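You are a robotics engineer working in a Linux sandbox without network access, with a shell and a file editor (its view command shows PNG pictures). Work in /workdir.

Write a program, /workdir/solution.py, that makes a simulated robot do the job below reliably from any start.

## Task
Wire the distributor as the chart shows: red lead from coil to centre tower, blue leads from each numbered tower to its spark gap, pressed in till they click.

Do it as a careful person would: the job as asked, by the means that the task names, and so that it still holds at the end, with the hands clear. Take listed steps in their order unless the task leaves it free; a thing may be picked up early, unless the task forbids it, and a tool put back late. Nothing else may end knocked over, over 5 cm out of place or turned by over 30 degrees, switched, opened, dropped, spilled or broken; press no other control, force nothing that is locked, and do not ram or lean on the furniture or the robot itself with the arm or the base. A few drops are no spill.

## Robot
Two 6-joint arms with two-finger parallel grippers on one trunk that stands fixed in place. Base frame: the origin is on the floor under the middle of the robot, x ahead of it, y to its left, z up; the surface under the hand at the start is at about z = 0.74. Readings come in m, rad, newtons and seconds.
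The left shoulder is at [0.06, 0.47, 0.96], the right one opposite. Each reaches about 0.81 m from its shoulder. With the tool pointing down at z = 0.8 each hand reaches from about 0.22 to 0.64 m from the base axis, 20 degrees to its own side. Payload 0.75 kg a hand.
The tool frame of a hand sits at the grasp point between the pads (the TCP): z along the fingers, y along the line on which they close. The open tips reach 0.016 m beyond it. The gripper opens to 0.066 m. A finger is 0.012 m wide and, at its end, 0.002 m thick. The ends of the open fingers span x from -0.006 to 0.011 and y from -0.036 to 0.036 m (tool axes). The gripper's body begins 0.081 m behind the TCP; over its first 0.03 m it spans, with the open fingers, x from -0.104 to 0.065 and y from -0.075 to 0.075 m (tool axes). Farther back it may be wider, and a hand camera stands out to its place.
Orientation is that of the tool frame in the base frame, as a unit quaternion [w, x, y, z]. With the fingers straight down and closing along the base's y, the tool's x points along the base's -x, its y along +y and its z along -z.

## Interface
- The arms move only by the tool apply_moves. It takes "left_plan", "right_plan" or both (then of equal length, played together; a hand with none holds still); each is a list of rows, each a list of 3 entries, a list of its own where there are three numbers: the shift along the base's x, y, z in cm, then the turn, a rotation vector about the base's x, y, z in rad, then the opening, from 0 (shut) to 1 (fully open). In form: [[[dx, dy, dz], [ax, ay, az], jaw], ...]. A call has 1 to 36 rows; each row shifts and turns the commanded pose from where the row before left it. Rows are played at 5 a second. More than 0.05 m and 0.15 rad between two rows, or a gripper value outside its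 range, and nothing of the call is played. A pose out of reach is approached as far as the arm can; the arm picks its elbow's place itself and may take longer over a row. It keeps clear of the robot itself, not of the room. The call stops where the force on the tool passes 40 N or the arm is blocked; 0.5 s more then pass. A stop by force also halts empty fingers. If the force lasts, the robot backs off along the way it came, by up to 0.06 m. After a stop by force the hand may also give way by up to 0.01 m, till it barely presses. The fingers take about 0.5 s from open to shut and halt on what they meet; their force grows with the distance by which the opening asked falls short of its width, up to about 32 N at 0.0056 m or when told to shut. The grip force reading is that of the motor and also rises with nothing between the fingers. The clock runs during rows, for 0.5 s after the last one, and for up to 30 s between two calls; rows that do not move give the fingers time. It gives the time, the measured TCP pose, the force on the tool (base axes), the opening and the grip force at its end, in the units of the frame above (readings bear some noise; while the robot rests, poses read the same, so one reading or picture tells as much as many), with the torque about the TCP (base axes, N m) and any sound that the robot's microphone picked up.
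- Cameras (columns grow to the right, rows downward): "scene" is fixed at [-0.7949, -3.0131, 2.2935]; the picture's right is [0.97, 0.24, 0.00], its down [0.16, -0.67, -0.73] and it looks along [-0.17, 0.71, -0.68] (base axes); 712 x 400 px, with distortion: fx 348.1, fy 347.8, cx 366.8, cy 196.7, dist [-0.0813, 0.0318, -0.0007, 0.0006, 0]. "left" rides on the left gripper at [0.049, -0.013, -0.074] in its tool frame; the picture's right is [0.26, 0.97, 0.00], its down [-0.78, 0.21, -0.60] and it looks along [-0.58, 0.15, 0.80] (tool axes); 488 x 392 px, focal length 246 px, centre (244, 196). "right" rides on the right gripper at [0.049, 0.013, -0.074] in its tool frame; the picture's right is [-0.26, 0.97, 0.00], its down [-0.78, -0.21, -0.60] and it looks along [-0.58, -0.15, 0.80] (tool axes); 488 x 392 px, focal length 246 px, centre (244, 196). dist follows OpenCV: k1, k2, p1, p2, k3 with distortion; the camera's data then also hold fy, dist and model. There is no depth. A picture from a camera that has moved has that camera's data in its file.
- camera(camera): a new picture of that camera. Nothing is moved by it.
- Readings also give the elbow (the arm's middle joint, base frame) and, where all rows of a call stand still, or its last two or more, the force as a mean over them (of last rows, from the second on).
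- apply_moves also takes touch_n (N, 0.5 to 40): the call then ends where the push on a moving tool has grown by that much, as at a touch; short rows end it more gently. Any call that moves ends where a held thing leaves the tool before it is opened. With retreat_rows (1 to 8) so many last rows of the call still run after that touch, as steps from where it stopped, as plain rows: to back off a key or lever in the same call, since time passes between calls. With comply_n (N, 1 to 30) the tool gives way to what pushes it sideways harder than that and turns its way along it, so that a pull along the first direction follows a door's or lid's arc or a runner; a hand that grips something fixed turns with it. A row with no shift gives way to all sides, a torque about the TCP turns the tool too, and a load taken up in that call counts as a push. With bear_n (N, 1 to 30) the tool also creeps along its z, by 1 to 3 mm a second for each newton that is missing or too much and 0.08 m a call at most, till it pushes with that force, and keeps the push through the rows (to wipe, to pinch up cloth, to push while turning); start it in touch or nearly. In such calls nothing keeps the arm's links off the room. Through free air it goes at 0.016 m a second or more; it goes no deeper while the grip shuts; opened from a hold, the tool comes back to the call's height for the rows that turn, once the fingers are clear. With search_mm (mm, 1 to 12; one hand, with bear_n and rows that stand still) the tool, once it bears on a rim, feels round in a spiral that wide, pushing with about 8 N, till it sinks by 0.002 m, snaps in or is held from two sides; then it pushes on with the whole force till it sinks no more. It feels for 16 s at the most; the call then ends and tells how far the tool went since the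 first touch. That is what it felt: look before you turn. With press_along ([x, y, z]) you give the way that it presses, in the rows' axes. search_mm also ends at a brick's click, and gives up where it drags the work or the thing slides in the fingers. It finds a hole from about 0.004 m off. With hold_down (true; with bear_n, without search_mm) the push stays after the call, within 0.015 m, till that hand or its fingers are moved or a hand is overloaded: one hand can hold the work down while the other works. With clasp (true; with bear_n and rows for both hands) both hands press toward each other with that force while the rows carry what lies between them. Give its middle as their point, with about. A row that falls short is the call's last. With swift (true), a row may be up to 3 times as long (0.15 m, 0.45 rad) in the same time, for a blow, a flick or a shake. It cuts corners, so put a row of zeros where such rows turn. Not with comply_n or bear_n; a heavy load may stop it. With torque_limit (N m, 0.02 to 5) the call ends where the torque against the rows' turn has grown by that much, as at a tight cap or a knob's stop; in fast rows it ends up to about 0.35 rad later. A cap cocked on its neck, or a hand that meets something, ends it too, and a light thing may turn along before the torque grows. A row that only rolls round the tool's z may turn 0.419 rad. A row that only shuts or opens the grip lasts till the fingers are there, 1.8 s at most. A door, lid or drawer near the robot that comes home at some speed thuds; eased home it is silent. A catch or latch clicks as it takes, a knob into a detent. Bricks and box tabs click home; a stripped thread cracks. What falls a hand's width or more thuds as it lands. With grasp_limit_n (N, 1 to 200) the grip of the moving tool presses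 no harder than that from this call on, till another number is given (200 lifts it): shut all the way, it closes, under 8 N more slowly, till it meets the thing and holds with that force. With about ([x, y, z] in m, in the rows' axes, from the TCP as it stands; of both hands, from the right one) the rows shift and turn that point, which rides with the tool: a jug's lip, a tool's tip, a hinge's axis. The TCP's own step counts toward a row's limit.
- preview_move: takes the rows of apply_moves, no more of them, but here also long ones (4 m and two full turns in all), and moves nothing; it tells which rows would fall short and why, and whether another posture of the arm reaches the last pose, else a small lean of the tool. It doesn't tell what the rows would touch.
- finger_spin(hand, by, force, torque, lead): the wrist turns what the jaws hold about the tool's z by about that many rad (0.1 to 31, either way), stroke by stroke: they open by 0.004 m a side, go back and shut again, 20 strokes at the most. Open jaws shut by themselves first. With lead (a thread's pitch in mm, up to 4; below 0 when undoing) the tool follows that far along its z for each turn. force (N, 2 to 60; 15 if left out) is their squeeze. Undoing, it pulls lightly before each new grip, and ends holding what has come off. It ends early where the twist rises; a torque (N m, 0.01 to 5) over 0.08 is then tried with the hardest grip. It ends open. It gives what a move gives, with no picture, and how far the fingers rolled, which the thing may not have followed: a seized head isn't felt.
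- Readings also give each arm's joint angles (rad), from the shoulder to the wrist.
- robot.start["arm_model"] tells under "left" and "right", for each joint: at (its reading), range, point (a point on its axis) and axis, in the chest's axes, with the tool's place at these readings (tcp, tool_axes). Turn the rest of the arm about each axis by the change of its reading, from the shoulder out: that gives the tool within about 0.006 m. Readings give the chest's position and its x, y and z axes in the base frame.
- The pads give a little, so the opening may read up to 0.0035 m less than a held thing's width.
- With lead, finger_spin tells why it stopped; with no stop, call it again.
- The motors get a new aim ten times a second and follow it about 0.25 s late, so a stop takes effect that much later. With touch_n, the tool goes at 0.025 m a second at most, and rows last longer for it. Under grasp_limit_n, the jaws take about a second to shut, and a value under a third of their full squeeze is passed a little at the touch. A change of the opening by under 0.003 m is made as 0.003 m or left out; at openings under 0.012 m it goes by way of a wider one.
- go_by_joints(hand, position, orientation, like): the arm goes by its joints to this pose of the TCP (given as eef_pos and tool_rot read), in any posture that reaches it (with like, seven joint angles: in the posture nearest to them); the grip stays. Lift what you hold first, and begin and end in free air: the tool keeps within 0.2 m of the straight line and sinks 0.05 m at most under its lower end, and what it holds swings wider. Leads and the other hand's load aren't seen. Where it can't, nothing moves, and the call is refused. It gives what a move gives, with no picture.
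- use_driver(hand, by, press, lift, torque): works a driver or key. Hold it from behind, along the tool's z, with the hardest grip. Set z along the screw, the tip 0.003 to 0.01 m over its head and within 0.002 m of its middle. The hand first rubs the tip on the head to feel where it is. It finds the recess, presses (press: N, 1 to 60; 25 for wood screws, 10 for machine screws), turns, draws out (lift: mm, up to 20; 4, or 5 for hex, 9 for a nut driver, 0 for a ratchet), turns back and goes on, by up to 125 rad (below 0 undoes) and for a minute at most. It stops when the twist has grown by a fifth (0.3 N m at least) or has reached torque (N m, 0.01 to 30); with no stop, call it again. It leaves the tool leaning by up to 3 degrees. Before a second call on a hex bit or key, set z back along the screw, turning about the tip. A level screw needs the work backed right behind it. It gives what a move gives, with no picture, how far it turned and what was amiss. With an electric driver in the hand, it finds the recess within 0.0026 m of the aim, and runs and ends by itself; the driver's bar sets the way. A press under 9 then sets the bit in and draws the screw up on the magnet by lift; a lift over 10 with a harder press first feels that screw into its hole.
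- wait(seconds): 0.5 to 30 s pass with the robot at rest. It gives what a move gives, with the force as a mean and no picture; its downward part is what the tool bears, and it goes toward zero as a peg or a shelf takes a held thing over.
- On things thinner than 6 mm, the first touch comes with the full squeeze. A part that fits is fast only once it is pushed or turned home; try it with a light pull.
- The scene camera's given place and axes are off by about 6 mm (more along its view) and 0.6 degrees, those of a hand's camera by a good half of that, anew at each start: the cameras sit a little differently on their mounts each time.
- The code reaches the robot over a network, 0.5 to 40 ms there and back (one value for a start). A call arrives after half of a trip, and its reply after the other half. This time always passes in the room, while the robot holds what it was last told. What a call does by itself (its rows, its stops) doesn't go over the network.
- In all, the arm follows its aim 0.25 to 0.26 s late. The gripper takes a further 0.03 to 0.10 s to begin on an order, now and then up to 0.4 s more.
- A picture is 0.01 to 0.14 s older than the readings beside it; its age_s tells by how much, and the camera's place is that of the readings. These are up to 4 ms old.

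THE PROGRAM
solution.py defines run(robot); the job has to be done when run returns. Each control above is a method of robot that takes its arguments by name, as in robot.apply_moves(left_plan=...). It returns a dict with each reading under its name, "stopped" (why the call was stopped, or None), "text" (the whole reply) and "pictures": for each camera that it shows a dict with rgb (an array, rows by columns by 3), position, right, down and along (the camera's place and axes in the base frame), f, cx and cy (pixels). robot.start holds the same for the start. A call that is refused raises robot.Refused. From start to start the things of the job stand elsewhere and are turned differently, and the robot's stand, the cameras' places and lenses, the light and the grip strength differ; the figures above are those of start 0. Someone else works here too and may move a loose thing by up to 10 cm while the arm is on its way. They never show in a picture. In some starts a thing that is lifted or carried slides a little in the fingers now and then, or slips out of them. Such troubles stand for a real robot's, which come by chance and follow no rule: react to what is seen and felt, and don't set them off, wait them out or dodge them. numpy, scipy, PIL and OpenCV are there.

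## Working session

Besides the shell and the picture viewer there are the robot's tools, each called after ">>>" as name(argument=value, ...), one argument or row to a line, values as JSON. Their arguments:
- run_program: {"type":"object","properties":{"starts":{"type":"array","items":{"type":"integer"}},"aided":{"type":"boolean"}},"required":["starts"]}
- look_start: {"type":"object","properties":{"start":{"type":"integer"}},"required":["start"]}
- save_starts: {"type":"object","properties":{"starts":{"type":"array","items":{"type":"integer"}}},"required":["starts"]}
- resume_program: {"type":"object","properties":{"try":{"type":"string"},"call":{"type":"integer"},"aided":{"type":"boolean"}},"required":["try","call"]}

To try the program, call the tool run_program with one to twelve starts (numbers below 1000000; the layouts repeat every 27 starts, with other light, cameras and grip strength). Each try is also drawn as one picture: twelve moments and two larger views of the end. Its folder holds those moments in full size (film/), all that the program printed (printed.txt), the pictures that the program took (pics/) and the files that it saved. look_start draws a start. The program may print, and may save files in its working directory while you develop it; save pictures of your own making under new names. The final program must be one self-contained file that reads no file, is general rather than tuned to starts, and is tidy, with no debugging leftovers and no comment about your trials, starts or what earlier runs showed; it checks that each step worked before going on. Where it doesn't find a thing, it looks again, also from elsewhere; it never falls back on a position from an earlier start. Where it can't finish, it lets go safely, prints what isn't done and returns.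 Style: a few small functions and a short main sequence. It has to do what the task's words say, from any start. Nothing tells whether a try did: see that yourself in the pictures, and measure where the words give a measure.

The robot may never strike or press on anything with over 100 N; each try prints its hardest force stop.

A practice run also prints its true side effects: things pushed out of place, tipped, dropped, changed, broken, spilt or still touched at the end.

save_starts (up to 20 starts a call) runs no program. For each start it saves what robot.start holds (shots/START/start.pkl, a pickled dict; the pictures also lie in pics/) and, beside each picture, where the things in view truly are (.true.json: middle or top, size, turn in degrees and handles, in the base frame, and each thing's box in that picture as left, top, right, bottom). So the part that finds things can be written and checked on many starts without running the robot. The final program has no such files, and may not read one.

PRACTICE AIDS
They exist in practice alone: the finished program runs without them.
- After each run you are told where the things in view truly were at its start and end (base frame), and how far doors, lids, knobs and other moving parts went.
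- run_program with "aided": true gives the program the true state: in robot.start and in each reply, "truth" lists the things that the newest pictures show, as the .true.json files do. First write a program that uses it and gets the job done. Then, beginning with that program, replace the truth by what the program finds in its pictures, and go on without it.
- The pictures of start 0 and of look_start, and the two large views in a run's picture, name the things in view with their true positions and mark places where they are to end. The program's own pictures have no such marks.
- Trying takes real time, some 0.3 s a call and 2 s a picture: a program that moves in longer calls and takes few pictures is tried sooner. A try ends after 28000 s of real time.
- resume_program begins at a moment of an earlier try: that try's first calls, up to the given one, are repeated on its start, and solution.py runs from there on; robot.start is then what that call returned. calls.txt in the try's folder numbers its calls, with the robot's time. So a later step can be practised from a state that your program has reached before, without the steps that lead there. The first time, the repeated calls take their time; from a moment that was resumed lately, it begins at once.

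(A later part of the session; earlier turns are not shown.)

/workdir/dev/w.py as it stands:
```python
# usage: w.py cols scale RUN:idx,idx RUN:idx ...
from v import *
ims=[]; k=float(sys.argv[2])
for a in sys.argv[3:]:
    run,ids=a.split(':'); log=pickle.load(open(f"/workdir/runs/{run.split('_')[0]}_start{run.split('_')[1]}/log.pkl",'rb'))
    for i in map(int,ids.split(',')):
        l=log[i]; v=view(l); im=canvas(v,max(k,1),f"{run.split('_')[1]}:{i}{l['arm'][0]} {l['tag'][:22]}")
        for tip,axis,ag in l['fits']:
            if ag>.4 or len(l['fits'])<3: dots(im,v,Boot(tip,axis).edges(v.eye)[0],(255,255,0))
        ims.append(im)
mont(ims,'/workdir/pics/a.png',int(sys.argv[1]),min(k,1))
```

```bash
cd /workdir && cat src/g_grip.py
```

```text
# ---------------------------------------------------------------- holding a boot

TILT = 38 * DEG        # the fingers slant toward the pin, so that the camera sees it and the hand clears the posts
TILTS = np.array([22, 30, 38]) * DEG
BENDS = np.arange(-50, 51) * DEG
GRIP_AT = 0.032        # from the pin's tip
LOOP_AT = 0.225        # how far a lying blue lead reaches from its pins


def grip_pose(boot, toward, tilt, depth=None):
    """The tool pose that takes a boot from a given side; the boot's axis passes depth beyond the TCP."""
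    depth = depth or 0.008 + 0.003 * ramp(boot.axis[2], 0.7, 0.4)
    toward = unit(toward - (toward @ boot.axis) * boot.axis)
    z = np.cos(tilt) * toward - np.sin(tilt) * boot.axis
    x = -np.cos(tilt) * boot.axis - np.sin(tilt) * toward
    return boot.at(GRIP_AT) - depth * z, np.c_[x, np.cross(z, x), z]


def carried(boot, point, axes):
    return Boot(point + axes @ boot.tip, axes @ boot.axis, boot.colour, boot.tail @ axes.T)


def in_tool(boot, point, axes):
    return Boot((boot.tip - point) @ axes, boot.axis @ axes, boot.colour, boot.tail @ axes)


def carry_pose(held, tip, axis, toward):
    """The tool pose that gives the held boot this place and axis, with the hand looking toward a direction."""
    forward = unit(np.cross(EY, held.axis))
    forward *= np.sign(forward[2])
    axes = np.c_[toward, np.cross(axis, toward), axis] @ np.c_[forward, np.cross(held.axis, forward), held.axis].T
    return tip - axes @ held.tip, axes


def upright_pose(held, tip, heading):
    return carry_pose(held, tip, EZ, level(heading))


def refind(view, boot, spread, belief, least=0.45, others=()):
    """Finds a boot again near where it is expected, without taking one of the others for it."""
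    sight = unit(boot.at(0.027) - view.eye)
    across = unit(np.cross(boot.axis, sight))
    count = int(spread / 0.002)
    middles = grid(boot.at(0.027), (across * 0.002, count), (np.cross(sight, across) * 0.002, count), (sight * 0.008, 1))
    guesses = best_boots(view, middles, fan(boot.axis, sight, 5 * DEG, 3 + count // 4), 0.08, 3)
    guesses = [Boot(guess.tip, guess.axis, boot.colour) for guess in guesses] + [boot]
    fits = [guess.fitted([view], belief) for guess in guesses]
    fits = [fit for fit in fits if fit.agree >= least and not any(fit.overlaps(other, view.eye) for other in others)]
    if not fits:
        raise Trouble("the boot is not where it was expected")
    return max(fits, key=lambda fit: fit.agree - np.linalg.norm(fit.at(0.027) - boot.at(0.027)) * 5)


def measure_held(arm, view, pin_free=True):
    """Where the boot sits in the fingers now. A pull on the cable can pivot it there, which only a free pin shows."""
    if not arm.has_boot():
        raise Trouble("there is no boot between the fingers")
    point, axes = arm.seen_pose(view)
    last, fits = carried(arm.held, point, axes), []
    for swing in np.array([0, -15, 15, -30, 30] if pin_free else [0]) * DEG:
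        before = last.moved(np.r_[0, 0, 0, swing * axes[:, 1]])

        def belief(boot):
            return np.r_[(boot.at(GRIP_AT) - point) @ axes[:, 1] / 0.003, (boot.at(0.027) - before.at(0.027)) / 0.003,
                         (boot.axis - before.axis) @ axes / ([0.1, 0.03, 0.1] if swing else 0.03)]

        with suppress(Trouble):
            fits.append(refind(view, before, 0.012, belief, least=0.25))
    if not fits:
        raise Trouble("the boot in the fingers can't be made out")
    boot = max(fits, key=lambda fit: fit.agree - 0.6 * np.linalg.norm(fit.axis - last.axis))
    if np.linalg.norm(boot.axis - last.axis) > .09: note('pivot', round(np.arcsin(-boot.axis @ axes[:, 2]) / DEG), boot.agree, fits[0].agree)
    arm.held = in_tool(boot, point, axes)
    return boot


def shut_on(arm, boot, pose):
    """Shuts the fingers on a boot that lies between them, and checks the grip; one with the fingertips only is taken anew."""
    opening = arm.opening
    for _ in range(3):
        arm.grip(0)
        arm.held, arm.taken_at = in_tool(boot, *pose), arm.pose()
        arm.held.tip[1] = 0
        boot = measure_held(arm, arm.look())
        grip = arm.held.at(GRIP_AT) - 0.01 * EZ
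        note('held', (grip / MM + 10 * EZ).round(1), arm.held.axis, arm.width / MM)
        if abs(grip @ arm.held.axis) > 0.007:
            break
        if grip[2] < 0.005:
            return
        arm.release(opening)
        arm.shift(0.8 * pose[1] @ (grip * [1, 0, 1]))
        pose = arm.pose()
    raise Trouble("the boot sits badly in the fingers")


# ---------------------------------------------------------------- boots that lie on the table

def lying(boot):
    return [boot.axis[2] / 0.08, (boot.at(0.027)[2] - TABLE - 0.008) / 0.006]


def clutter(view, boot):
    """How much lies across the boot or where the fingers have to go."""
    maps, across = colour_maps(view), unit(np.cross(EZ, boot.axis))
    beside = [grid(boot.at(0.028) + 0.0145 * side * across, (boot.axis * 0.003, 4), (across * 0.002, 1)) for side in (1, -1)]
    upon = grid(boot.at(0.025), (boot.axis * 0.002, 10))
    return (sum(sample(maps, view.project(spots)[None])[0][:, [0, 2, 3]].max(axis=1).mean() for spots in beside)
            + 3 * sample(maps, view.project(upon)[None])[0][:, 2:].max(axis=1).mean())


def blue_beside(bench, view, boot):
    """How much blue cable lies on and round a boot; the board's plate is blue too, and left out."""
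    spots = grid(boot.at(0.027), (boot.axis * 0.003, 10), (unit(np.cross(EZ, boot.axis)) * 0.003, 4))
    return (sample(colour_maps(view), view.project(spots)[None])[0][:, 3] * (bench.clearances(spots) > 0.015)).mean()


def cable_fan(view, boot):
    """For each of BENDS, how much cable lies on a line that leaves the boot at that angle."""
    lines = [boot.at(0.054) + np.outer(np.arange(0.01, 0.15, 0.004), level(bearing(boot.axis) + angle)) for angle in BENDS]
    cable = sample(colour_maps(view), view.project(np.array(lines) * [1, 1, 0] + (TABLE + 0.004) * EZ))
    return np.convolve(cable[..., 2 if boot.colour == "red" else 3].sum(axis=1), [1, 2, 1], "same")


def lying_boots_in(bench, view, centre):
    for guess in best_boots(view, grid(centre, (EX * 0.003, 80), (EY * 0.003, 90)), fan(EX, EZ, 10 * DEG, 18), 0.2, 10):
        boot = guess.fitted([view], lying, (3, 2, 2))
        if boot.agree > 0.5 and bench.clearances(boot.at(0.027)[None])[0] > 0:
            boot.clutter, boot.cable = clutter(view, boot), cable_fan(view, boot)
            boot.tangled = boot.colour == "red" and blue_beside(bench, view, boot) > 0.05
            yield boot


def boots_on_table(bench, arm, x=0.22):
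    """Looks over the table on this arm's side and before the board."""
    boots, distinct = [], []
    arm.opening = FULL_OPENING
    for offset in (0.46, 0.31, 0.14):
        y = np.clip(bench.board.origin[1] + offset * arm.side, -0.52, 0.52)
        bench.travel(arm, *bench.nearly(arm, np.array([x, y, 1.02]), tool_axes(0, 4 * DEG)), 2)
        boots += lying_boots_in(bench, arm.look(), np.array([x + 0.15, y, TABLE + 0.009]))
    for boot in sorted(boots, key=lambda b: -b.agree):
        same = [other for other in distinct if np.linalg.norm(boot.at(0.027) - other.at(0.027)) < 0.013]
        if same:
            same[0].cable = np.maximum(same[0].cable, boot.cable)
        else:
            distinct.append(boot)
    return distinct


Lie = namedtuple("Lie", "fellow side bend untidy crossed")    # side of the fellow boot and bend of the lead are positive to the left


def how_they_lie(boots):
    """Pairs the boots by their places; gives for each how its lead lies."""
    def mismatch(pair):
        a, b = pair
        gap = b.tip - a.tip
        return abs(np.linalg.norm(gap) - 0.044) / 0.02 + abs(gap @ unit(a.axis + b.axis)) / 0.015 + np.linalg.norm(a.axis - b.axis) / 0.2

    def leg(boot):
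        return boot.at(np.arange(0, 0.21, 0.01)[:, None])

    lies = {}
    for a, b in sorted(combinations(boots, 2), key=mismatch):
        if a.colour == b.colour and a not in lies and b not in lies and np.linalg.norm(a.tip - b.tip) < 0.12:
            crossed = any(cdist((leg(a) + leg(b)) / 2, leg(other)).min() < 0.02 for other in boots if other not in (a, b))
            for one, other in ((a, b), (b, a)):
                side = np.sign(np.cross(one.axis, other.at(0.04) - one.at(0.04))[2])
                lies[one] = Lie(other, side, BENDS[(a.cable + b.cable).argmax()], min(mismatch((a, b)), 4), crossed)
    return {boot: lies.get(boot, Lie(None, 0, 0, 4, True)) for boot in boots}


def table_grip(boot, tilt):
    """The grip on a lying boot that brings the fingertips just down to the table."""
    return grip_pose(boot, -EZ, tilt, 0.016 + 0.006 * np.tan(abs(tilt)) - 0.0075 / np.cos(tilt))


def pick_up(bench, arm, boot, tilt, others):
    """Takes hold of a boot on the table; the fingers go down midway between it and its neighbours."""
    gap = min([np.linalg.norm(other.at(s) - boot.at(GRIP_AT)) for other in others if other is not boot
               for s in (0.015, 0.025, 0.035)] + [0.03])
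    point, axes = table_grip(boot, tilt)
    arm.opening = 0.05
    bench.travel(arm, *bench.nearly(arm, point + 0.15 * EZ, axes), 2)
    for height, spread, arm.opening in ((0.07, 0.016, 0.05), (0.025, 0.008, max(gap - 0.002, 0.021))):
        arm.go(point + height * EZ, axes, 1, 0.004)
        boot = refind(arm.look(), boot, spread, lying)
        point, axes = table_grip(boot, tilt)
    arm.go(point + 0.012 * EZ, axes, 0.5, 0.0015)
    arm.shift(point - arm.pose()[0])
    shut_on(arm, boot, (point, axes))


def draped(bench, boot):
    """Whether a lying boot's lead may reach onto the board."""
    return bench.clearances(np.array([boot.at(s) for s in np.arange(0, 0.2, 0.02)]) + 0.035 * EZ).min() < 0.02


def lift_lead(bench, arm, boot):
    """Draws the lead out from under what may lie on it, unless it could catch on a post, and lifts it."""
    point, axes = arm.pose()
    if not draped(bench, boot):
        point = point - np.clip(point[0] - 0.27, 0, 0.08) * level(bearing(boot.axis))
        arm.go(*bench.nearly(arm, point + 0.025 * EZ, axes), 0.6, 0.02)
    arm.go(*bench.nearly(arm, point + 0.05 * EZ, axes), 0.6, 0.02)
    bench.travel(arm, *bench.easiest(arm, [(abs(x - 0.33) * 20, (np.array([x, point[1], 0.98]), axes))
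                                           for x in np.arange(0.2, 0.5, 0.02)])[1], 1.2)


def put_down(bench, arm):
    """Lays the held lead on the freest part of the table on this arm's side; set down steeply, its legs don't cross."""
    def crowding(tip):
        mine = grid(tip + [0.1, 0.035 * bench.side, 0], (EX * 0.025, 4), (EY * 0.0175, 2 if bench.side else 4))
        gaps = [np.linalg.norm(mine - boot.at(s), axis=1).min() for boot in bench.lying for s in np.arange(0, 0.22, 0.02)]
        aside = (mine[:, 1] - bench.board.origin[1]) * arm.side
        return (5 * ramp(min(gaps, default=1), 0.04, 0) + 0.3 * sum(gap < 0.015 for gap in gaps) + abs(tip[0] - 0.26) * 10
                + aside.min() + 30 * ramp(aside.min(), 0.2, 0.16) + 1000 * max(aside.max() + 0.08 - TABLE_EDGES[1], 0))

    tips = [np.array([x, y, TABLE + 0.013]) for x in (0.22, 0.26, 0.3, 0.34) for y in np.arange(0, 0.57, 0.02) * arm.side
            if x > bench.board.origin[0] - TABLE_EDGES[0] + 0.01]
    _, (point, axes), tip = bench.easiest(arm, [(crowding(tip), carry_pose(arm.held, tip, EX, -EZ), tip) for tip in tips])
    slopes = [(-slope / 20, turn(-EY * slope * DEG)) for slope in range(0, 76, 15)]
    for height in (0.2, 0.06):
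        above = tip + [0, -0.015 * bench.side, height]
        bench.travel(arm, *bench.easiest(arm, [(cost, carry_pose(arm.held, above, spin[:, 0], -spin[:, 2])) for cost, spin in slopes])[1], 1.2)
    arm.go(*bench.nearly(arm, point + 0.015 * EZ, axes), 1, 0.008)
    arm.go(point, axes, 0.7, 0.02)
    bench.choice = "boot", arm.place(arm.held.tip)
    arm.release(0.03)
    arm.go(*bench.nearly(arm, point + 0.12 * EZ, axes), 1, 0.03)


# ---------------------------------------------------------------- a lead that is caught under the chart

def pinned(bench, arm, boot):
    """Whether a lying boot's lead reaches the chart and its two legs vanish there."""
    along, loop = unit(bench.chart[1] - bench.chart[0]), boot.at(LOOP_AT) * [1, 1, 0] + (TABLE + 0.004) * EZ
    offset = loop - bench.chart[:2].mean(axis=0)
    if (boot.colour == "red" or abs(offset @ along) > 0.245 or np.cross(offset, along)[2] < -0.045
            or not bench.aim_at(arm, loop, bearing(boot.axis), 0, 0.3)):
        return False
    view = arm.look()
    patches = cv2.connectedComponents(np.uint8(colour_maps(view)[..., 3] > 0.1))[1]
    arc = view.project(loop - 0.055 * np.array(fan(level(bearing(boot.axis)), EZ, DEG, 75)))
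    met = patches[tuple(np.clip(arc, 0, view.size - 1).astype(int).T[::-1])]
    met = np.max([np.roll(met, step) for step in range(5)], axis=0)
    legs = met[(met > 0) & (np.diff(met, prepend=0) != 0)]
    note('chart legs', legs)
    return len(legs) == len(set(legs)) > 1


@contextmanager
def chart_held(bench, arm):
    """Holds the chart by its edge, and gives the way in which it may be pulled. Fingers that have to come
    at a slant would turn it, so they shut only till it jams, and the pull has to wedge it in further."""
    foot, top = bench.chart[[1, 2] if arm is bench.left else [0, 3]]
    inward, down = unit(bench.chart[0] - bench.chart[1]) * arm.side, unit(foot - top)
    point, square = foot - 0.125 * down + 0.02 * inward - 0.012 * EX, np.c_[down, np.cross(inward, down), inward] @ turn(EY * 0.2)
    slant, axes = min(((slant, turn(EZ * slant * arm.side) @ square) for slant in np.arange(6, 38, 2) * DEG),
                      key=lambda way: arm.solve(point + 0.002 * EX, way[1]) is None)
    bench.watcher, arm.opening = arm, FULL_OPENING
    bench.travel(arm, point - 0.08 * inward - 0.01 * EX, axes)
    try:
        arm.go(point, axes, 0.6)
        arm.grip(0.02)
        arm.grip(0, grasp_limit_n=6)
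        w = arm.width
        arm.grip(arm.width - 0.0045 if slant > 15 * DEG else 0, grasp_limit_n=200)
        note('chart', round(slant / DEG), w / MM, arm.width / MM, arm.squeeze)
        if arm.width < 0.0015:
            raise Trouble("the fingers missed the chart")
        yield unit(inward + (0.5 if slant > 15 * DEG else 0.12) * np.cross(inward, EZ) * arm.side)
    finally:
        arm.command([])
        arm.go(point, axes, 0.6, 1)
        arm.grip(FULL_OPENING)
        arm.go(point - 0.08 * axes[:, 2], axes, 1, 0.03)
    bench.dismiss_watcher()


def tug(arm, point, axes, way):
    """Pulls ever harder, circling a little, till what held the lead gives way; tells how far it has come."""
    distance, most = 0.01, 0
    for step in range(36):
        wiggle = 0.02 * (EZ - turn(way * step * np.pi / 2) @ EZ) * (most > 8 or EZ)
        arm.go(point + distance * way + wiggle, axes, 0.4, 1)
        arm.command([], rest=5)
        pull = -arm.force @ way
        note('drawn', round(distance / MM), round(pull))
        if pull < 0.5 * most - 2 or pull < 3 and distance > 0.05:
            return distance
        distance, most = distance + np.clip(0.0015 * (13 + 0.25 * step - pull), 0, 0.015), max(most, pull)
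    return 0


def unpin(bench, arm, boot):
    """Draws a lead sideways out from under the chart by its outer boot, while the other hand holds the chart."""
    pick_up(bench, arm, boot, TILTS[0], bench.lying)
    (point, axes), loop = arm.pose(), arm.place(arm.held.at(LOOP_AT))
    with chart_held(bench, bench.other(arm)) as way:
        note('chart way', way)
        spins = [turn(EZ * share * wrap(bearing(way) - bearing(point - loop))) for share in (0, 1 / 3, 2 / 3, 1)]
        arc = [(loop + spin @ (point - loop) + 0.01 * EZ, spin @ axes) for spin in spins]
        gained = 0
        with suppress(Trouble):
            for pose in arc:
                arm.go(*pose, 0.6, 0.03)
            gained = tug(arm, *arc[-1], way)
        for point, axes in arc[:0:-1]:
            with suppress(Trouble):
                arm.go(point + gained * way, axes, 0.6, 0.03)
        arm.release(0.03)
    arm.go(*bench.nearly(arm, arm.pose()[0] + 0.12 * EZ, axes), 1, 0.03)
    bench.park(bench.other(arm))
    bench.park(arm)


# ---------------------------------------------------------------- boots that hang or lean anywhere

def loose_boots_in(bench, view, centre, radius, colour, known):
    """What one view shows of boots near a point, other than those known."""
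    ahead = level(bearing(centre - view.eye))
    sight, across, count = unit(centre - view.eye), np.cross(EZ, ahead), int(radius / 0.003)
    middles = grid(centre, (sight * 0.025, count // 9), (across * 0.003, count), (np.cross(sight, across) * 0.003, count))
    middles = middles[(np.linalg.norm(middles - centre, axis=1) < radius) & (middles[:, 2] > TABLE - 0.01)]
    axes = [unit(axis + slant * sight) for axis in fan(across, sight, 9 * DEG, 20) for slant in (0, -0.8)]
    guesses = [guess for guess in best_boots(view, middles, axes, 0.1, 24)
               if guess.colour == colour and not any(guess.overlaps(boot, view.eye) for boot in known)]
    boots = []
    for guess in guesses[:8]:
        boot = guess.fitted([view], lambda b: (b.axis - guess.axis) / 0.4)
        boot.score, boot.eye, boot.pixel = likeness(view, boot), view.eye, view.project(boot.at(0.03))
        boots.append(boot)
    return [boot for boot in boots if boot.score > 0.6]


def triangulated(first, second):
    """The boot in space that fits two sightings best, scored by them and by how well they agree."""
    def misses(step):
        boot = first.moved(step)
        return np.concatenate([np.cross(unit(seen.at(s) - seen.eye), boot.at(s) - seen.eye) / 0.007
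                               for seen in (first, second) for s in (0.002, 0.052)] + [step[3:] * 0.2])

    fit = least_squares(misses, np.zeros(6), x_scale=[0.01] * 3 + [0.3] * 3, max_nfev=20)
    boot = first.moved(fit.x)
    boot.score = first.score + second.score - np.linalg.norm(fit.fun)
    return boot


def locate(bench, views, centre, radius, colour, known):
    """Takes one view after another till two of them agree on a loose boot; else gives a plain single sighting, or None."""
    def merit(boot):
        witnesses = sum(boot.overlaps(other, other.eye) and boot.axis @ other.axis > 0.6 for other in seen)
        return boot.score + 0.4 * max(witnesses - 2, 0)

    def best(boots, least):
        boots = [boot for boot in boots if merit(boot) > least and np.linalg.norm(boot.at(0.027) - centre) < radius
                 and bench.room(boot.at(0.027)[None], 0) > 0
                 and all(np.linalg.norm(boot.at(0.027) - other.at(0.027)) > 0.012 for other in known)]
        return max(boots, key=lambda boot: merit(boot) - 4 * np.linalg.norm(boot.at(0.027) - centre), default=None)

    taken, seen, pairs, boot = [], [], [], None
    for view in views:
        new = loose_boots_in(bench, view, centre, radius, colour, known)
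        for a, b in product(seen, new):
            if np.linalg.norm(a.pixel - b.pixel) < 2.5:    # what keeps its place in the picture is background
                a.score = b.score = -9
        pairs += [triangulated(a, b) for a, b in product(seen, new) if unit(a.tip - a.eye) @ unit(b.tip - b.eye) < 0.97]
        taken, seen = taken + [view], seen + new
        note('seen', [(round(b.score, 2), round(b.agree, 2)) for b in new], 'pairs', sorted([round(b.score, 2) for b in pairs])[::-1][:3])
        if boot := best(pairs, max(2.6 - 0.2 * len(taken), 1.6)):
            boot.tail = trace_cable(boot, taken)
            break
    return boot or best(seen, 1.3)


def find_loose(bench, arm, centre, radius, colour, heading):
    """Looks for a loose boot near a point; one found from afar is looked at again from nearby."""
    def views():
        for veer, pitch in ((20, 48), (-20, 48), (0, 15), (55, 45), (-55, 45)):
            if bench.aim_at(arm, centre, heading + veer * DEG, pitch * DEG - (radius > 0.15) * 0.4, 0.12 + np.clip(radius, 0.07, 0.2)):
                yield bench.close_look(arm)

    bench.use(arm)
    boot = locate(bench, views(), centre, radius, colour, bench.seated() + bench.lying)
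    if boot and radius > 0.15:
        return find_loose(bench, arm, boot.at(0.027), 0.07, colour, heading) or boot
    return boot


def usual_grip(tilt=TILT):
    """A boot as it is meant to sit in the fingers, in the tool's frame."""
    upright = Boot(np.zeros(3), EZ)
    return in_tool(upright, *grip_pose(upright, EX, tilt, 0.01))


def usual_free_boot(held, colour, side):
    """Where the free boot of a lead without kinks hangs, in the tool's frame; side is 1 for left of the hand."""
    aside, drop = (0.045, 0.03) if colour == "red" else (0.058, 0.08)
    return Boot(held.tip + aside * side * EY - drop * held.axis, held.axis + 0.2 * side * EY, colour)


def showing_pose(bench, arm, tip, degrees):
    return bench.easiest(arm, [(5 * abs(veer), upright_pose(arm.held, tip, bench.heading(arm, degrees) + veer))
                               for veer in np.arange(-2, 3) * 0.1])[1]


def shown_boot(bench, arm, tip, headings, drop):
    """Turns the upright lead before the other hand's camera; gives a boot that hangs from it, in the tool's frame."""
    point, axes = upright_pose(arm.held, tip, bench.heading(arm, 55))

    def views():
        for pose in (showing_pose(bench, arm, tip, degrees) for degrees in headings):
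            if arm.solve(*pose) is not None:
                bench.travel(arm, *pose)
                view, (now, turned) = bench.other(arm).look(), arm.pose()
                view.eye, view.axes = point + axes @ ((view.eye - now) @ turned), axes @ turned.T @ view.axes
                yield view

    boot = locate(bench, views(), tip - drop * EZ, 0.16 + 0.6 * drop, arm.held.colour, [carried(arm.held, point, axes)])
    return boot and in_tool(boot, point, axes)


def free_boot(bench, arm):
    """How the held lead's other boot hangs, or None. A kinked lead flops over, and is held higher to be seen."""
    measure_held(arm, arm.look())
    watcher = bench.watcher = bench.other(arm)
    tip = min((np.array([x, bench.board.origin[1] + 0.24 * arm.side, 0.94]) for x in (0.32, 0.28, 0.36, 0.4, 0.24)),
              key=lambda tip: round(sum(bench.strain(arm, *showing_pose(bench, arm, tip, degrees), arm.width) for degrees in (55, 95))))
    bench.travel(arm, *showing_pose(bench, arm, tip, 55))
    any(bench.aim_at(watcher, tip - 0.02 * EZ, bench.heading(watcher, 75), 42 * DEG, distance) for distance in (0.28, 0.36))
    boot = shown_boot(bench, arm, tip, (55, 95, 20), 0) or shown_boot(bench, arm, tip + 0.14 * EZ, (20, 55, 95, 120, 75), 0.17)
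    bench.dismiss_watcher()
    U = upright_pose(arm.held, 0 * EZ, 0)[1]; note('free', *([(U @ (boot.at(.027) - arm.held.at(.027)) / MM).round(), (U @ boot.axis).round(2)] if boot else ['unseen']))
    return boot


Grip = namedtuple("Grip", "cost arm toward tilt opening")


def approach_cost(bench, arm, boot, point, axes, opening):
    """How awkward a pose is on the way to a loose boot; a hand that touches the cable pushes the boot away."""
    centres, radii = arm.balls(point, axes, opening)
    gap = (cdist(boot.tip + boot.tail[1:], centres) - radii).min(initial=1)
    return bench.strain(arm, point, axes, opening, 0.009) + 5 * ramp(gap, 0.012, -0.008)


def loose_grip(bench, boot, onward, step=6):
    """The best way to take a loose boot; onward gives for each arm and slant what follows: its cost and heading."""
    best = Grip(200, bench.left, EX, TILT, 0.028)
    for (arm, tilt), (later, heading) in sorted(onward.items(), key=lambda item: item[1]):
        for toward in fan(unit(np.cross(boot.axis, [0.6, 0.8, 0.001])), boot.axis, step * DEG, 180 // step):
            point, axes = grip_pose(boot, toward, tilt)
            for opening, extra in ((0.028, 0), (0.022, 1.5)):
                cost = later + extra + np.linalg.norm(toward - level(heading)) + 3 * bench.failures(arm.name, toward, 0.3)
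                cost += 200 * (axes[2, 2] > 0.1)
                for back, share, most in ((0, 1, 100), (0.028, 0.5, 20), (0.06, 0.3, 20)):
                    if cost < best.cost:
                        cost += share * min(most, approach_cost(bench, arm, boot, point - back * axes[:, 2], axes,
                                                                opening + 0.2 * max(back - 0.028, 0)))
                if cost < best.cost:
                    best = Grip(cost, arm, toward, tilt, opening)
    return best


def take_loose(bench, boot, grip):
    """Closes in on a loose boot by sight, and once more if it gives way, and takes it."""
    cost, arm, toward, tilt, opening = grip
    note('take', arm.name[0], (bench.board.local(boot.at(0.027)) / MM).round(), boot.axis.round(2), 'cost', cost, 'h', round(bearing(toward) / DEG), toward[2], round(tilt / DEG), round(opening / MM), (boot.tail[3::4] / MM).round().tolist())
    bench.use(arm)
    bench.choice = arm.name, toward
    for distance, spread, arm.opening in ((0.085, 0.02, 0.055), (0.055, 0.016, 0.04), (0.028, 0.012, opening), (0.008, 0.008, opening)):
        point, axes = grip_pose(boot, toward, tilt)
        pose = bench.nearly(arm, point - distance * axes[:, 2], axes)
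        if distance > 0.03 and arm.solve(*pose) is None:
            continue
        bench.travel(arm, *pose, 1.2, 0.12 * distance)
        view, before = bench.close_look(arm), boot
        with suppress(Trouble):
            boot = refind(view, boot, spread, lambda b: np.r_[(b.axis - before.axis) / 0.1, (b.tip - before.tip) / (0.7 * spread)],
                          0.38, bench.seated())
            note('refound', (bench.board.local(boot.at(0.027)) / MM).round(), boot.axis.round(2), boot.agree)
        if distance < 0.03 and np.linalg.norm(boot.axis - before.axis) < 0.08:
            break
    point, axes = grip_pose(boot, toward, tilt)
    if bench.room(*arm.balls(point, axes, 0.02)) < -0.004:
        raise Trouble("there is no room for the fingers at the loose boot")
    arm.go(*bench.nearly(arm, point + arm.pose()[0] - arm.seen_pose(view)[0], axes, 0.02), 0.5, 0.0025)
    shut_on(arm, boot, (point, axes))
```

```bash
cd /workdir && awk '/===== 4 /{f=1} f' runs/045_start9/notes.txt | grep -vE "slack|refound| way |seen |  off|  one|press|lowered|=====|observed" | sed 's/  */ /g; s/\[ /[/g; s/ \]/]/g; s/\b0\.\([0-9]\)/.\1/g; s/the force on the tool passed its limit at/F/; s/; the commanded pose is now the measured one//; s/\.00//g' | cut -c1-170 | head -70; tail -5 runs/045_start9/printed.txt
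```

```text
c601 p195 ((blue [.341 -.116] -37  0 0 4))
c601 p195 chosen blue [.341 -.116 .746] 38
c610 p198 pivot 31 .79 .60
c610 p198 held [2.9 -.4 1.9] [-.857 -.038 -.514] 14.80
c625 p202 free [-31. -9. -46.] [.22 -.11 .97]
c625 p202 plan gap 4 35 cost 14.32 [-84. -156. 78.] [.24 .04 .97]
c631 p202 OOPS the lead hangs awkwardly from this boot first_end
c631 p202 at [-91. -220. 123.] [-.509 -.032 -.86] [.9 .7 1.2 .4 1.6 .8] [.3 .5 -1.7] [.08 -.03 -.07]
c651 p206 ((blue [.321 -.076] -34  1 12 3.15) (blue [.324 -.049] -53 .51 -1 12 3.15))
c651 p206 chosen blue [.324 -.049 .749] 38
c654 p207 OOPS the boot is not where it was expected fetch/pick_up/refind
c654 p207 at [-54. -199. 88.] [-.376 .489 -.787] [.7 .6 1.6 .8 1. 1.2] [.3 -.6 1.8] [-.06 .04 .06]
c675 p211 ((blue [.32 -.076] -34  1 10 2.22) (blue [.324 -.049] -53 .49 0 0 4) (blue [.326 -.064] -42 1.16 -1 10 2.22))
c675 p211 chosen blue [.324 -.049 .749] 38
c678 p212 OOPS the boot is not where it was expected fetch/pick_up/refind
c678 p212 at [-55. -198. 88.] [-.372 .491 -.788] [.7 .6 1.6 .8 1. 1.2] [-.5 -.1 1.7] [.07 .03 0.]
c699 p216 ((blue [.319 -.077] -34  1 -4 3.09) (blue [.326 -.053] -55 .54 -1 -4 3.09))
c699 p216 chosen blue [.326 -.053 .748] 38
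c702 p217 OOPS the boot is not where it was expected fetch/pick_up/refind
c702 p217 at [-52. -201. 86.] [-.36 .508 -.782] [.7 .6 1.6 .8 1. 1.2] [.7 1. 1.5] [-.02 .07 .06]
c723 p221 ((blue [.321 -.076] -34  1 -10 3.13) (blue [.325 -.052] -53 .55 -1 -10 3.13))
c723 p221 chosen blue [.325 -.052 .749] 38
c726 p222 OOPS the boot is not where it was expected fetch/pick_up/refind
c726 p222 at [-54. -201. 87.] [-.376 .502 -.779] [.7 .6 1.6 .8 1. 1.2] [.6 .1 1.6] [-.07 .08 .05]
c747 p226 ((blue [.32 -.076] -34  1 9 3.14) (blue [.324 -.049] -53 .49 -1 9 3.14))
c747 p226 chosen blue [.32 -.076 .749] 38
c758 p229 pivot 16 .62 .29
c758 p229 held [2.8 -.3 4.] [-.959 -.023 -.282] 14.40
c774 p233 free [-29. 33. -31.] [.38 -.02 .93]
c774 p233 plan gap 4 115 cost 8.70 [-81. -171. 61.] [-.15 .35 .93]
c780 p233 OOPS the lead hangs awkwardly from this boot first_end
c780 p233 at [-87. -283. 127.] [-.277 -.024 -.961] [.8 .4 1.6 .2 1.3 .7] [1.5 .7 -2.3] [.1 -.04 -.03]
c792 p236 ((blue [.314 -.146] 2 .63 1 -3 3.11) (blue [.285 -.124] -7 .03 -1 -3 3.11))
c792 p236 chosen blue [.314 -.146 .746] 38
c801 p239 held [.1 -.1 16.2] [-.806 3 -.592] 15.10
c805 p240 held [-.3 -.2 9.2] [-.818 0. -.575] 15.10
c824 p246 free [-14. 59. -154.] [.44 .03 .9]
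c824 p246 plan gap 4 75 cost 24.98 [-124. -130. 26.] [.08 .43 .9]
c828 p247 entry gap 4 cost .08 h 78 w 78
c831 p247 force [-.5 -2.3 .9]
c833 p248 watch .46 -26 
c867 p264 take r [-127. -146. 23.] [.18 .62 .76] cost 8.76 h 78 -.65 30 22 ((-8 43 83) (-44 31 110))
c874 p267 !! False (stopped in row 3 (right hand): F 40 N )
c874 p267 OOPS the right arm did not get through its move (stopped in row 3 second_end/take_loose/travel/follow/command
c874 p267 at [-121. -140. 53.] [-.071 .307 -.949] [1.1 .6 1.6 .3 .7 -.4] [-1.8 -1.5 .8] [.1 -.1 0.]
c894 p270 take r [-121. -142. 24.] [.22 .56 .8] cost 19.80 h 67 -.60 30 22 ((-6 36 85) (-48 36 109))
c902 p273 at [-125. -135. 35.] [.158 .33 -.931] [1.2 .6 1.7 -0. .4 .1] [-10.3 -10.4 16.] [-.02 -.47 -.23]
c913 p274 !! False (right hand oor: row 5 (row 5: the arm would meet the robot's body; short by 4 m and .035 rad))
c913 p274 hooked .09 [2.3 4.2 -1.7] [-.13 .07 0.] 72
c914 p274 !! False (right hand oor: row 5 (row 5: the arm would meet the robot's body; short by 3 m and .0 rad))
c914 p274 out .06 [.2 1.5 -.6] [-.05 .06 0.] 69
c915 p274 out .08 [-1.4 -2.6 1.5] [.11 -.09 -.02] 73
c924 p276 draw right -3.79 134 ((-123 -151 6) (-165 -118 99) (-139 -171 83) (-130 -184 83) (-120 -194 83) (-120 -194 1))
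c928 p276 cable 5.40
c943 p279 take r [-108. -154. 25.] [.11 .76 .64] cost 28.69 h 66 -.75 30 28 ((-24 59 68) (-72 59 89))
c953 p282 !! False (stopped in row 3 (right hand): F 46 N )
c953 p282 OOPS the right arm did not get through its move (stopped in row 3 second_end/take_loose/travel/go/move/follow/command
c953 p282 at [-123. -137. 51.] [.119 .035 -.992] [1.21 .72 1.4 -.12 .95 .02] [0. 1.3 2.1] [.01 -.14 -.04]
Stopped: the lead from the gap 4 to the tower 4 won't go in
Not wired: tower 4
```

```bash
cd /workdir/dev && python w.py 4 0.8 045_9:195,197,200,202,206,207,231,236,242,246,264,267; grep -E "chosen|OOPS|=====| free" ../runs/045_start9/notes.txt | head -24 | cut -c1-90
```

```text
c29 p8 ===== 0 0 42.90
c35 p11 chosen red [0.208 0.237 0.747] 38
c57 p17 free [ -0.  71. -76.] [-0.05 -0.06  1.  ]
c99 p31 ===== 0 1 187.70
c168 p55 ===== 1 2 287.90
c174 p58 chosen blue [0.347 0.485 0.747] 38
c194 p64 free [ -1.  60. -88.] [-0.04  0.24  0.97]
c238 p78 ===== 1 3 413.90
c297 p98 ===== 2 4 499.80
c304 p101 chosen blue [ 0.227 -0.031  0.748] 30
c330 p108 free [ 15. -24. -60.] [0.04 0.13 0.99]
c337 p108 OOPS the lead hangs awkwardly from this boot first_end
c344 p108 ===== 2 4 638.60
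c350 p111 chosen blue [ 0.306 -0.313  0.747] 38
c371 p117 free [ -4. -68. -84.] [-0.05 -0.27  0.96]
c406 p129 ===== 2 5 758.10
c464 p147 ===== 3 6 836.40
c471 p150 chosen blue [ 0.24  -0.173  0.745] 38
c494 p156 free [ 20. -63. -88.] [ 0.08 -0.24  0.97]
c534 p170 ===== 3 7 974.00
c595 p192 ===== 4 8 1059.00
c601 p195 chosen blue [ 0.341 -0.116  0.746] 38
c625 p202 free [-31.  -9. -46.] [ 0.22 -0.11  0.97]
c631 p202 OOPS the lead hangs awkwardly from this boot first_end
```

View /workdir/pics/a.png

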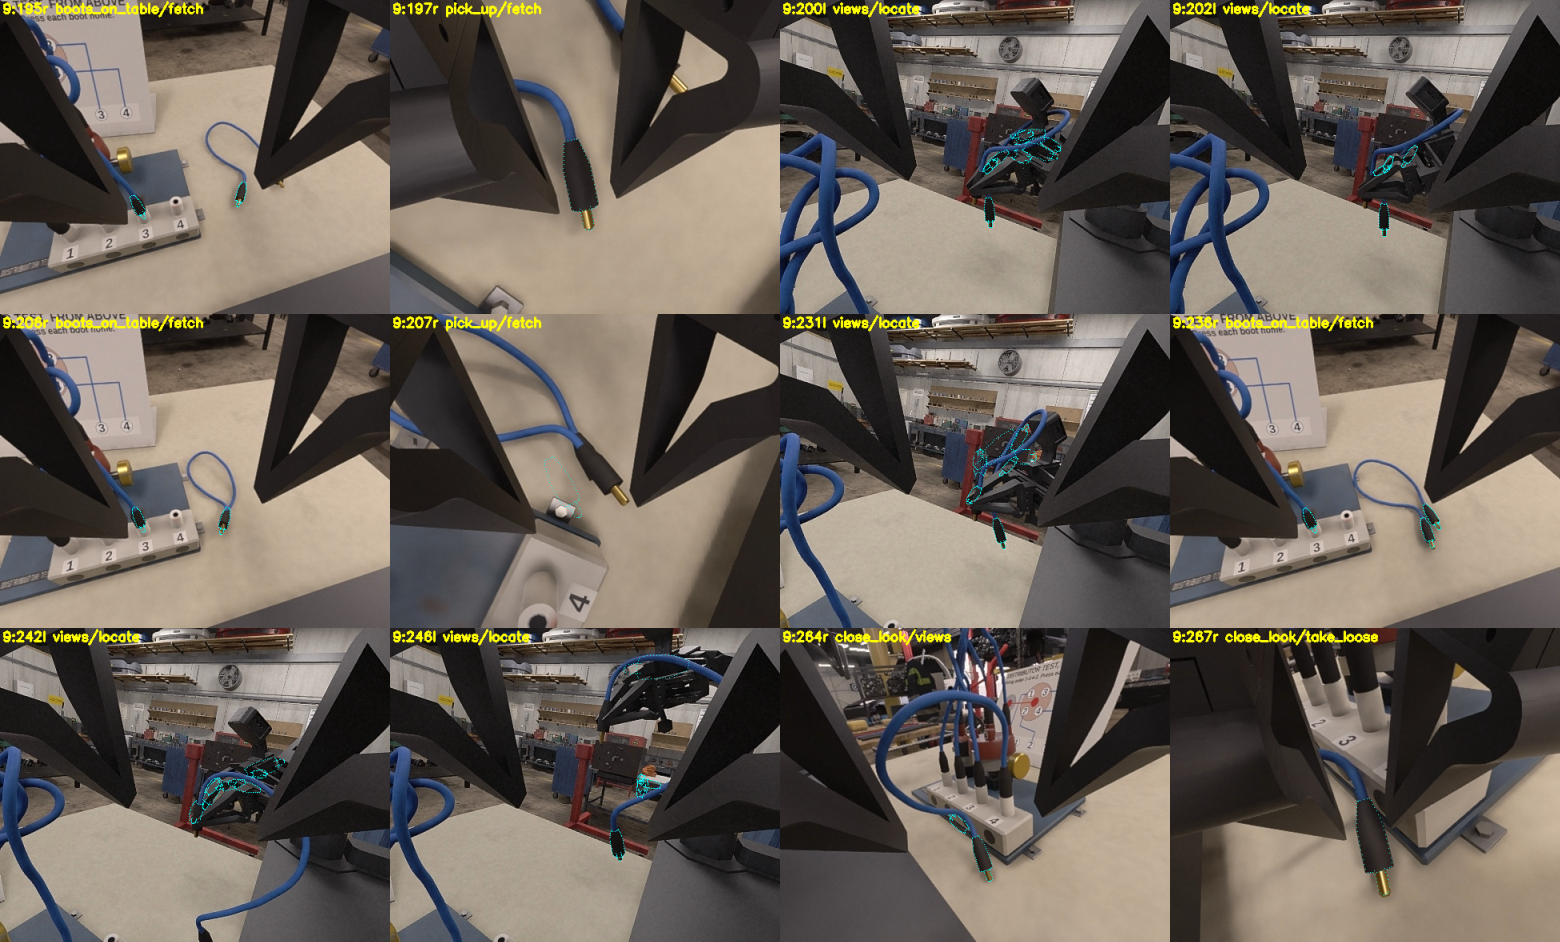

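```bash
cd /workdir && cp -r src src_old13 && ls runs/045_start9; tail -12 runs/045_start9/notes.txt | cut -c1-150; tail -8 runs/045_start9/calls.txt | cut -c1-200; cat dev/ed.py
```

```text
calls.txt
film
film.png
log.pkl
notes.txt
pics
printed.txt
solution.py
states.pkl
c935 p276   way 3 -0.40
c939 p277 seen ((1.25 0.84)) pairs ()
c941 p278 seen ((1.10 0.56)) pairs (1.73)
c943 p279 seen ((2.01 0.77)) pairs (2.81 2.67 1.73)
c943 p279 take r [-108. -154.   25.] [0.11 0.76 0.64] cost 28.69 h 66 -0.75 30 28 ((-24.00 59.00 68.00) (-72.00 59.00 89.00))
c945 p280 refound [-111. -151.   20.] [0.1  0.77 0.63] 0.75
c947 p281 refound [-111. -148.   19.] [0.11 0.79 0.61] 0.67
c951 p282 refound [-112. -146.   17.] [0.19 0.82 0.55] 0.60
c953 p282 !! False (stopped in row 3 (right hand): the force on the tool passed its limit at 46 N ; the commanded pose is now the measured one)
c953 p282 OOPS the right arm did not get through its move (stopped in row 3 second_end/take_loose/travel/go/move/follow/command
c953 p282   at [-123. -137.   51.] [ 0.119  0.035 -0.992] [ 1.21  0.72  1.4  -0.12  0.95  0.02] [0.  1.3 2.1] [ 0.01 -0.14 -0.04]
c955 p283 observed
961 1837.1 s apply_moves
962 1838.4 s apply_moves
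963 1839.5 s apply_moves
964 1840.7 s apply_moves
965 1845.4 s apply_moves
966 1846.2 s go_by_joints
967 1847.1 s apply_moves
968 1847.8 s go_by_joints
def sub(f, a, b):
    f = '/workdir/' + f; s = open(f).read(); assert s.count(a) == 1, (f, a, s.count(a)); open(f, 'w').write(s.replace(a, b))
def between(f, a, b, new):
    f = '/workdir/' + f; s = open(f).read(); i = s.index(a); j = s.index(b, i) if b else len(s); open(f, 'w').write(s[:i] + new + s[j:])
A, B, C, D, E, F, G, H, I = ['src/' + n + '.py' for n in 'a_head b_view c_board d_boot e_arm f_bench g_grip h_plug i_main'.split()]
```

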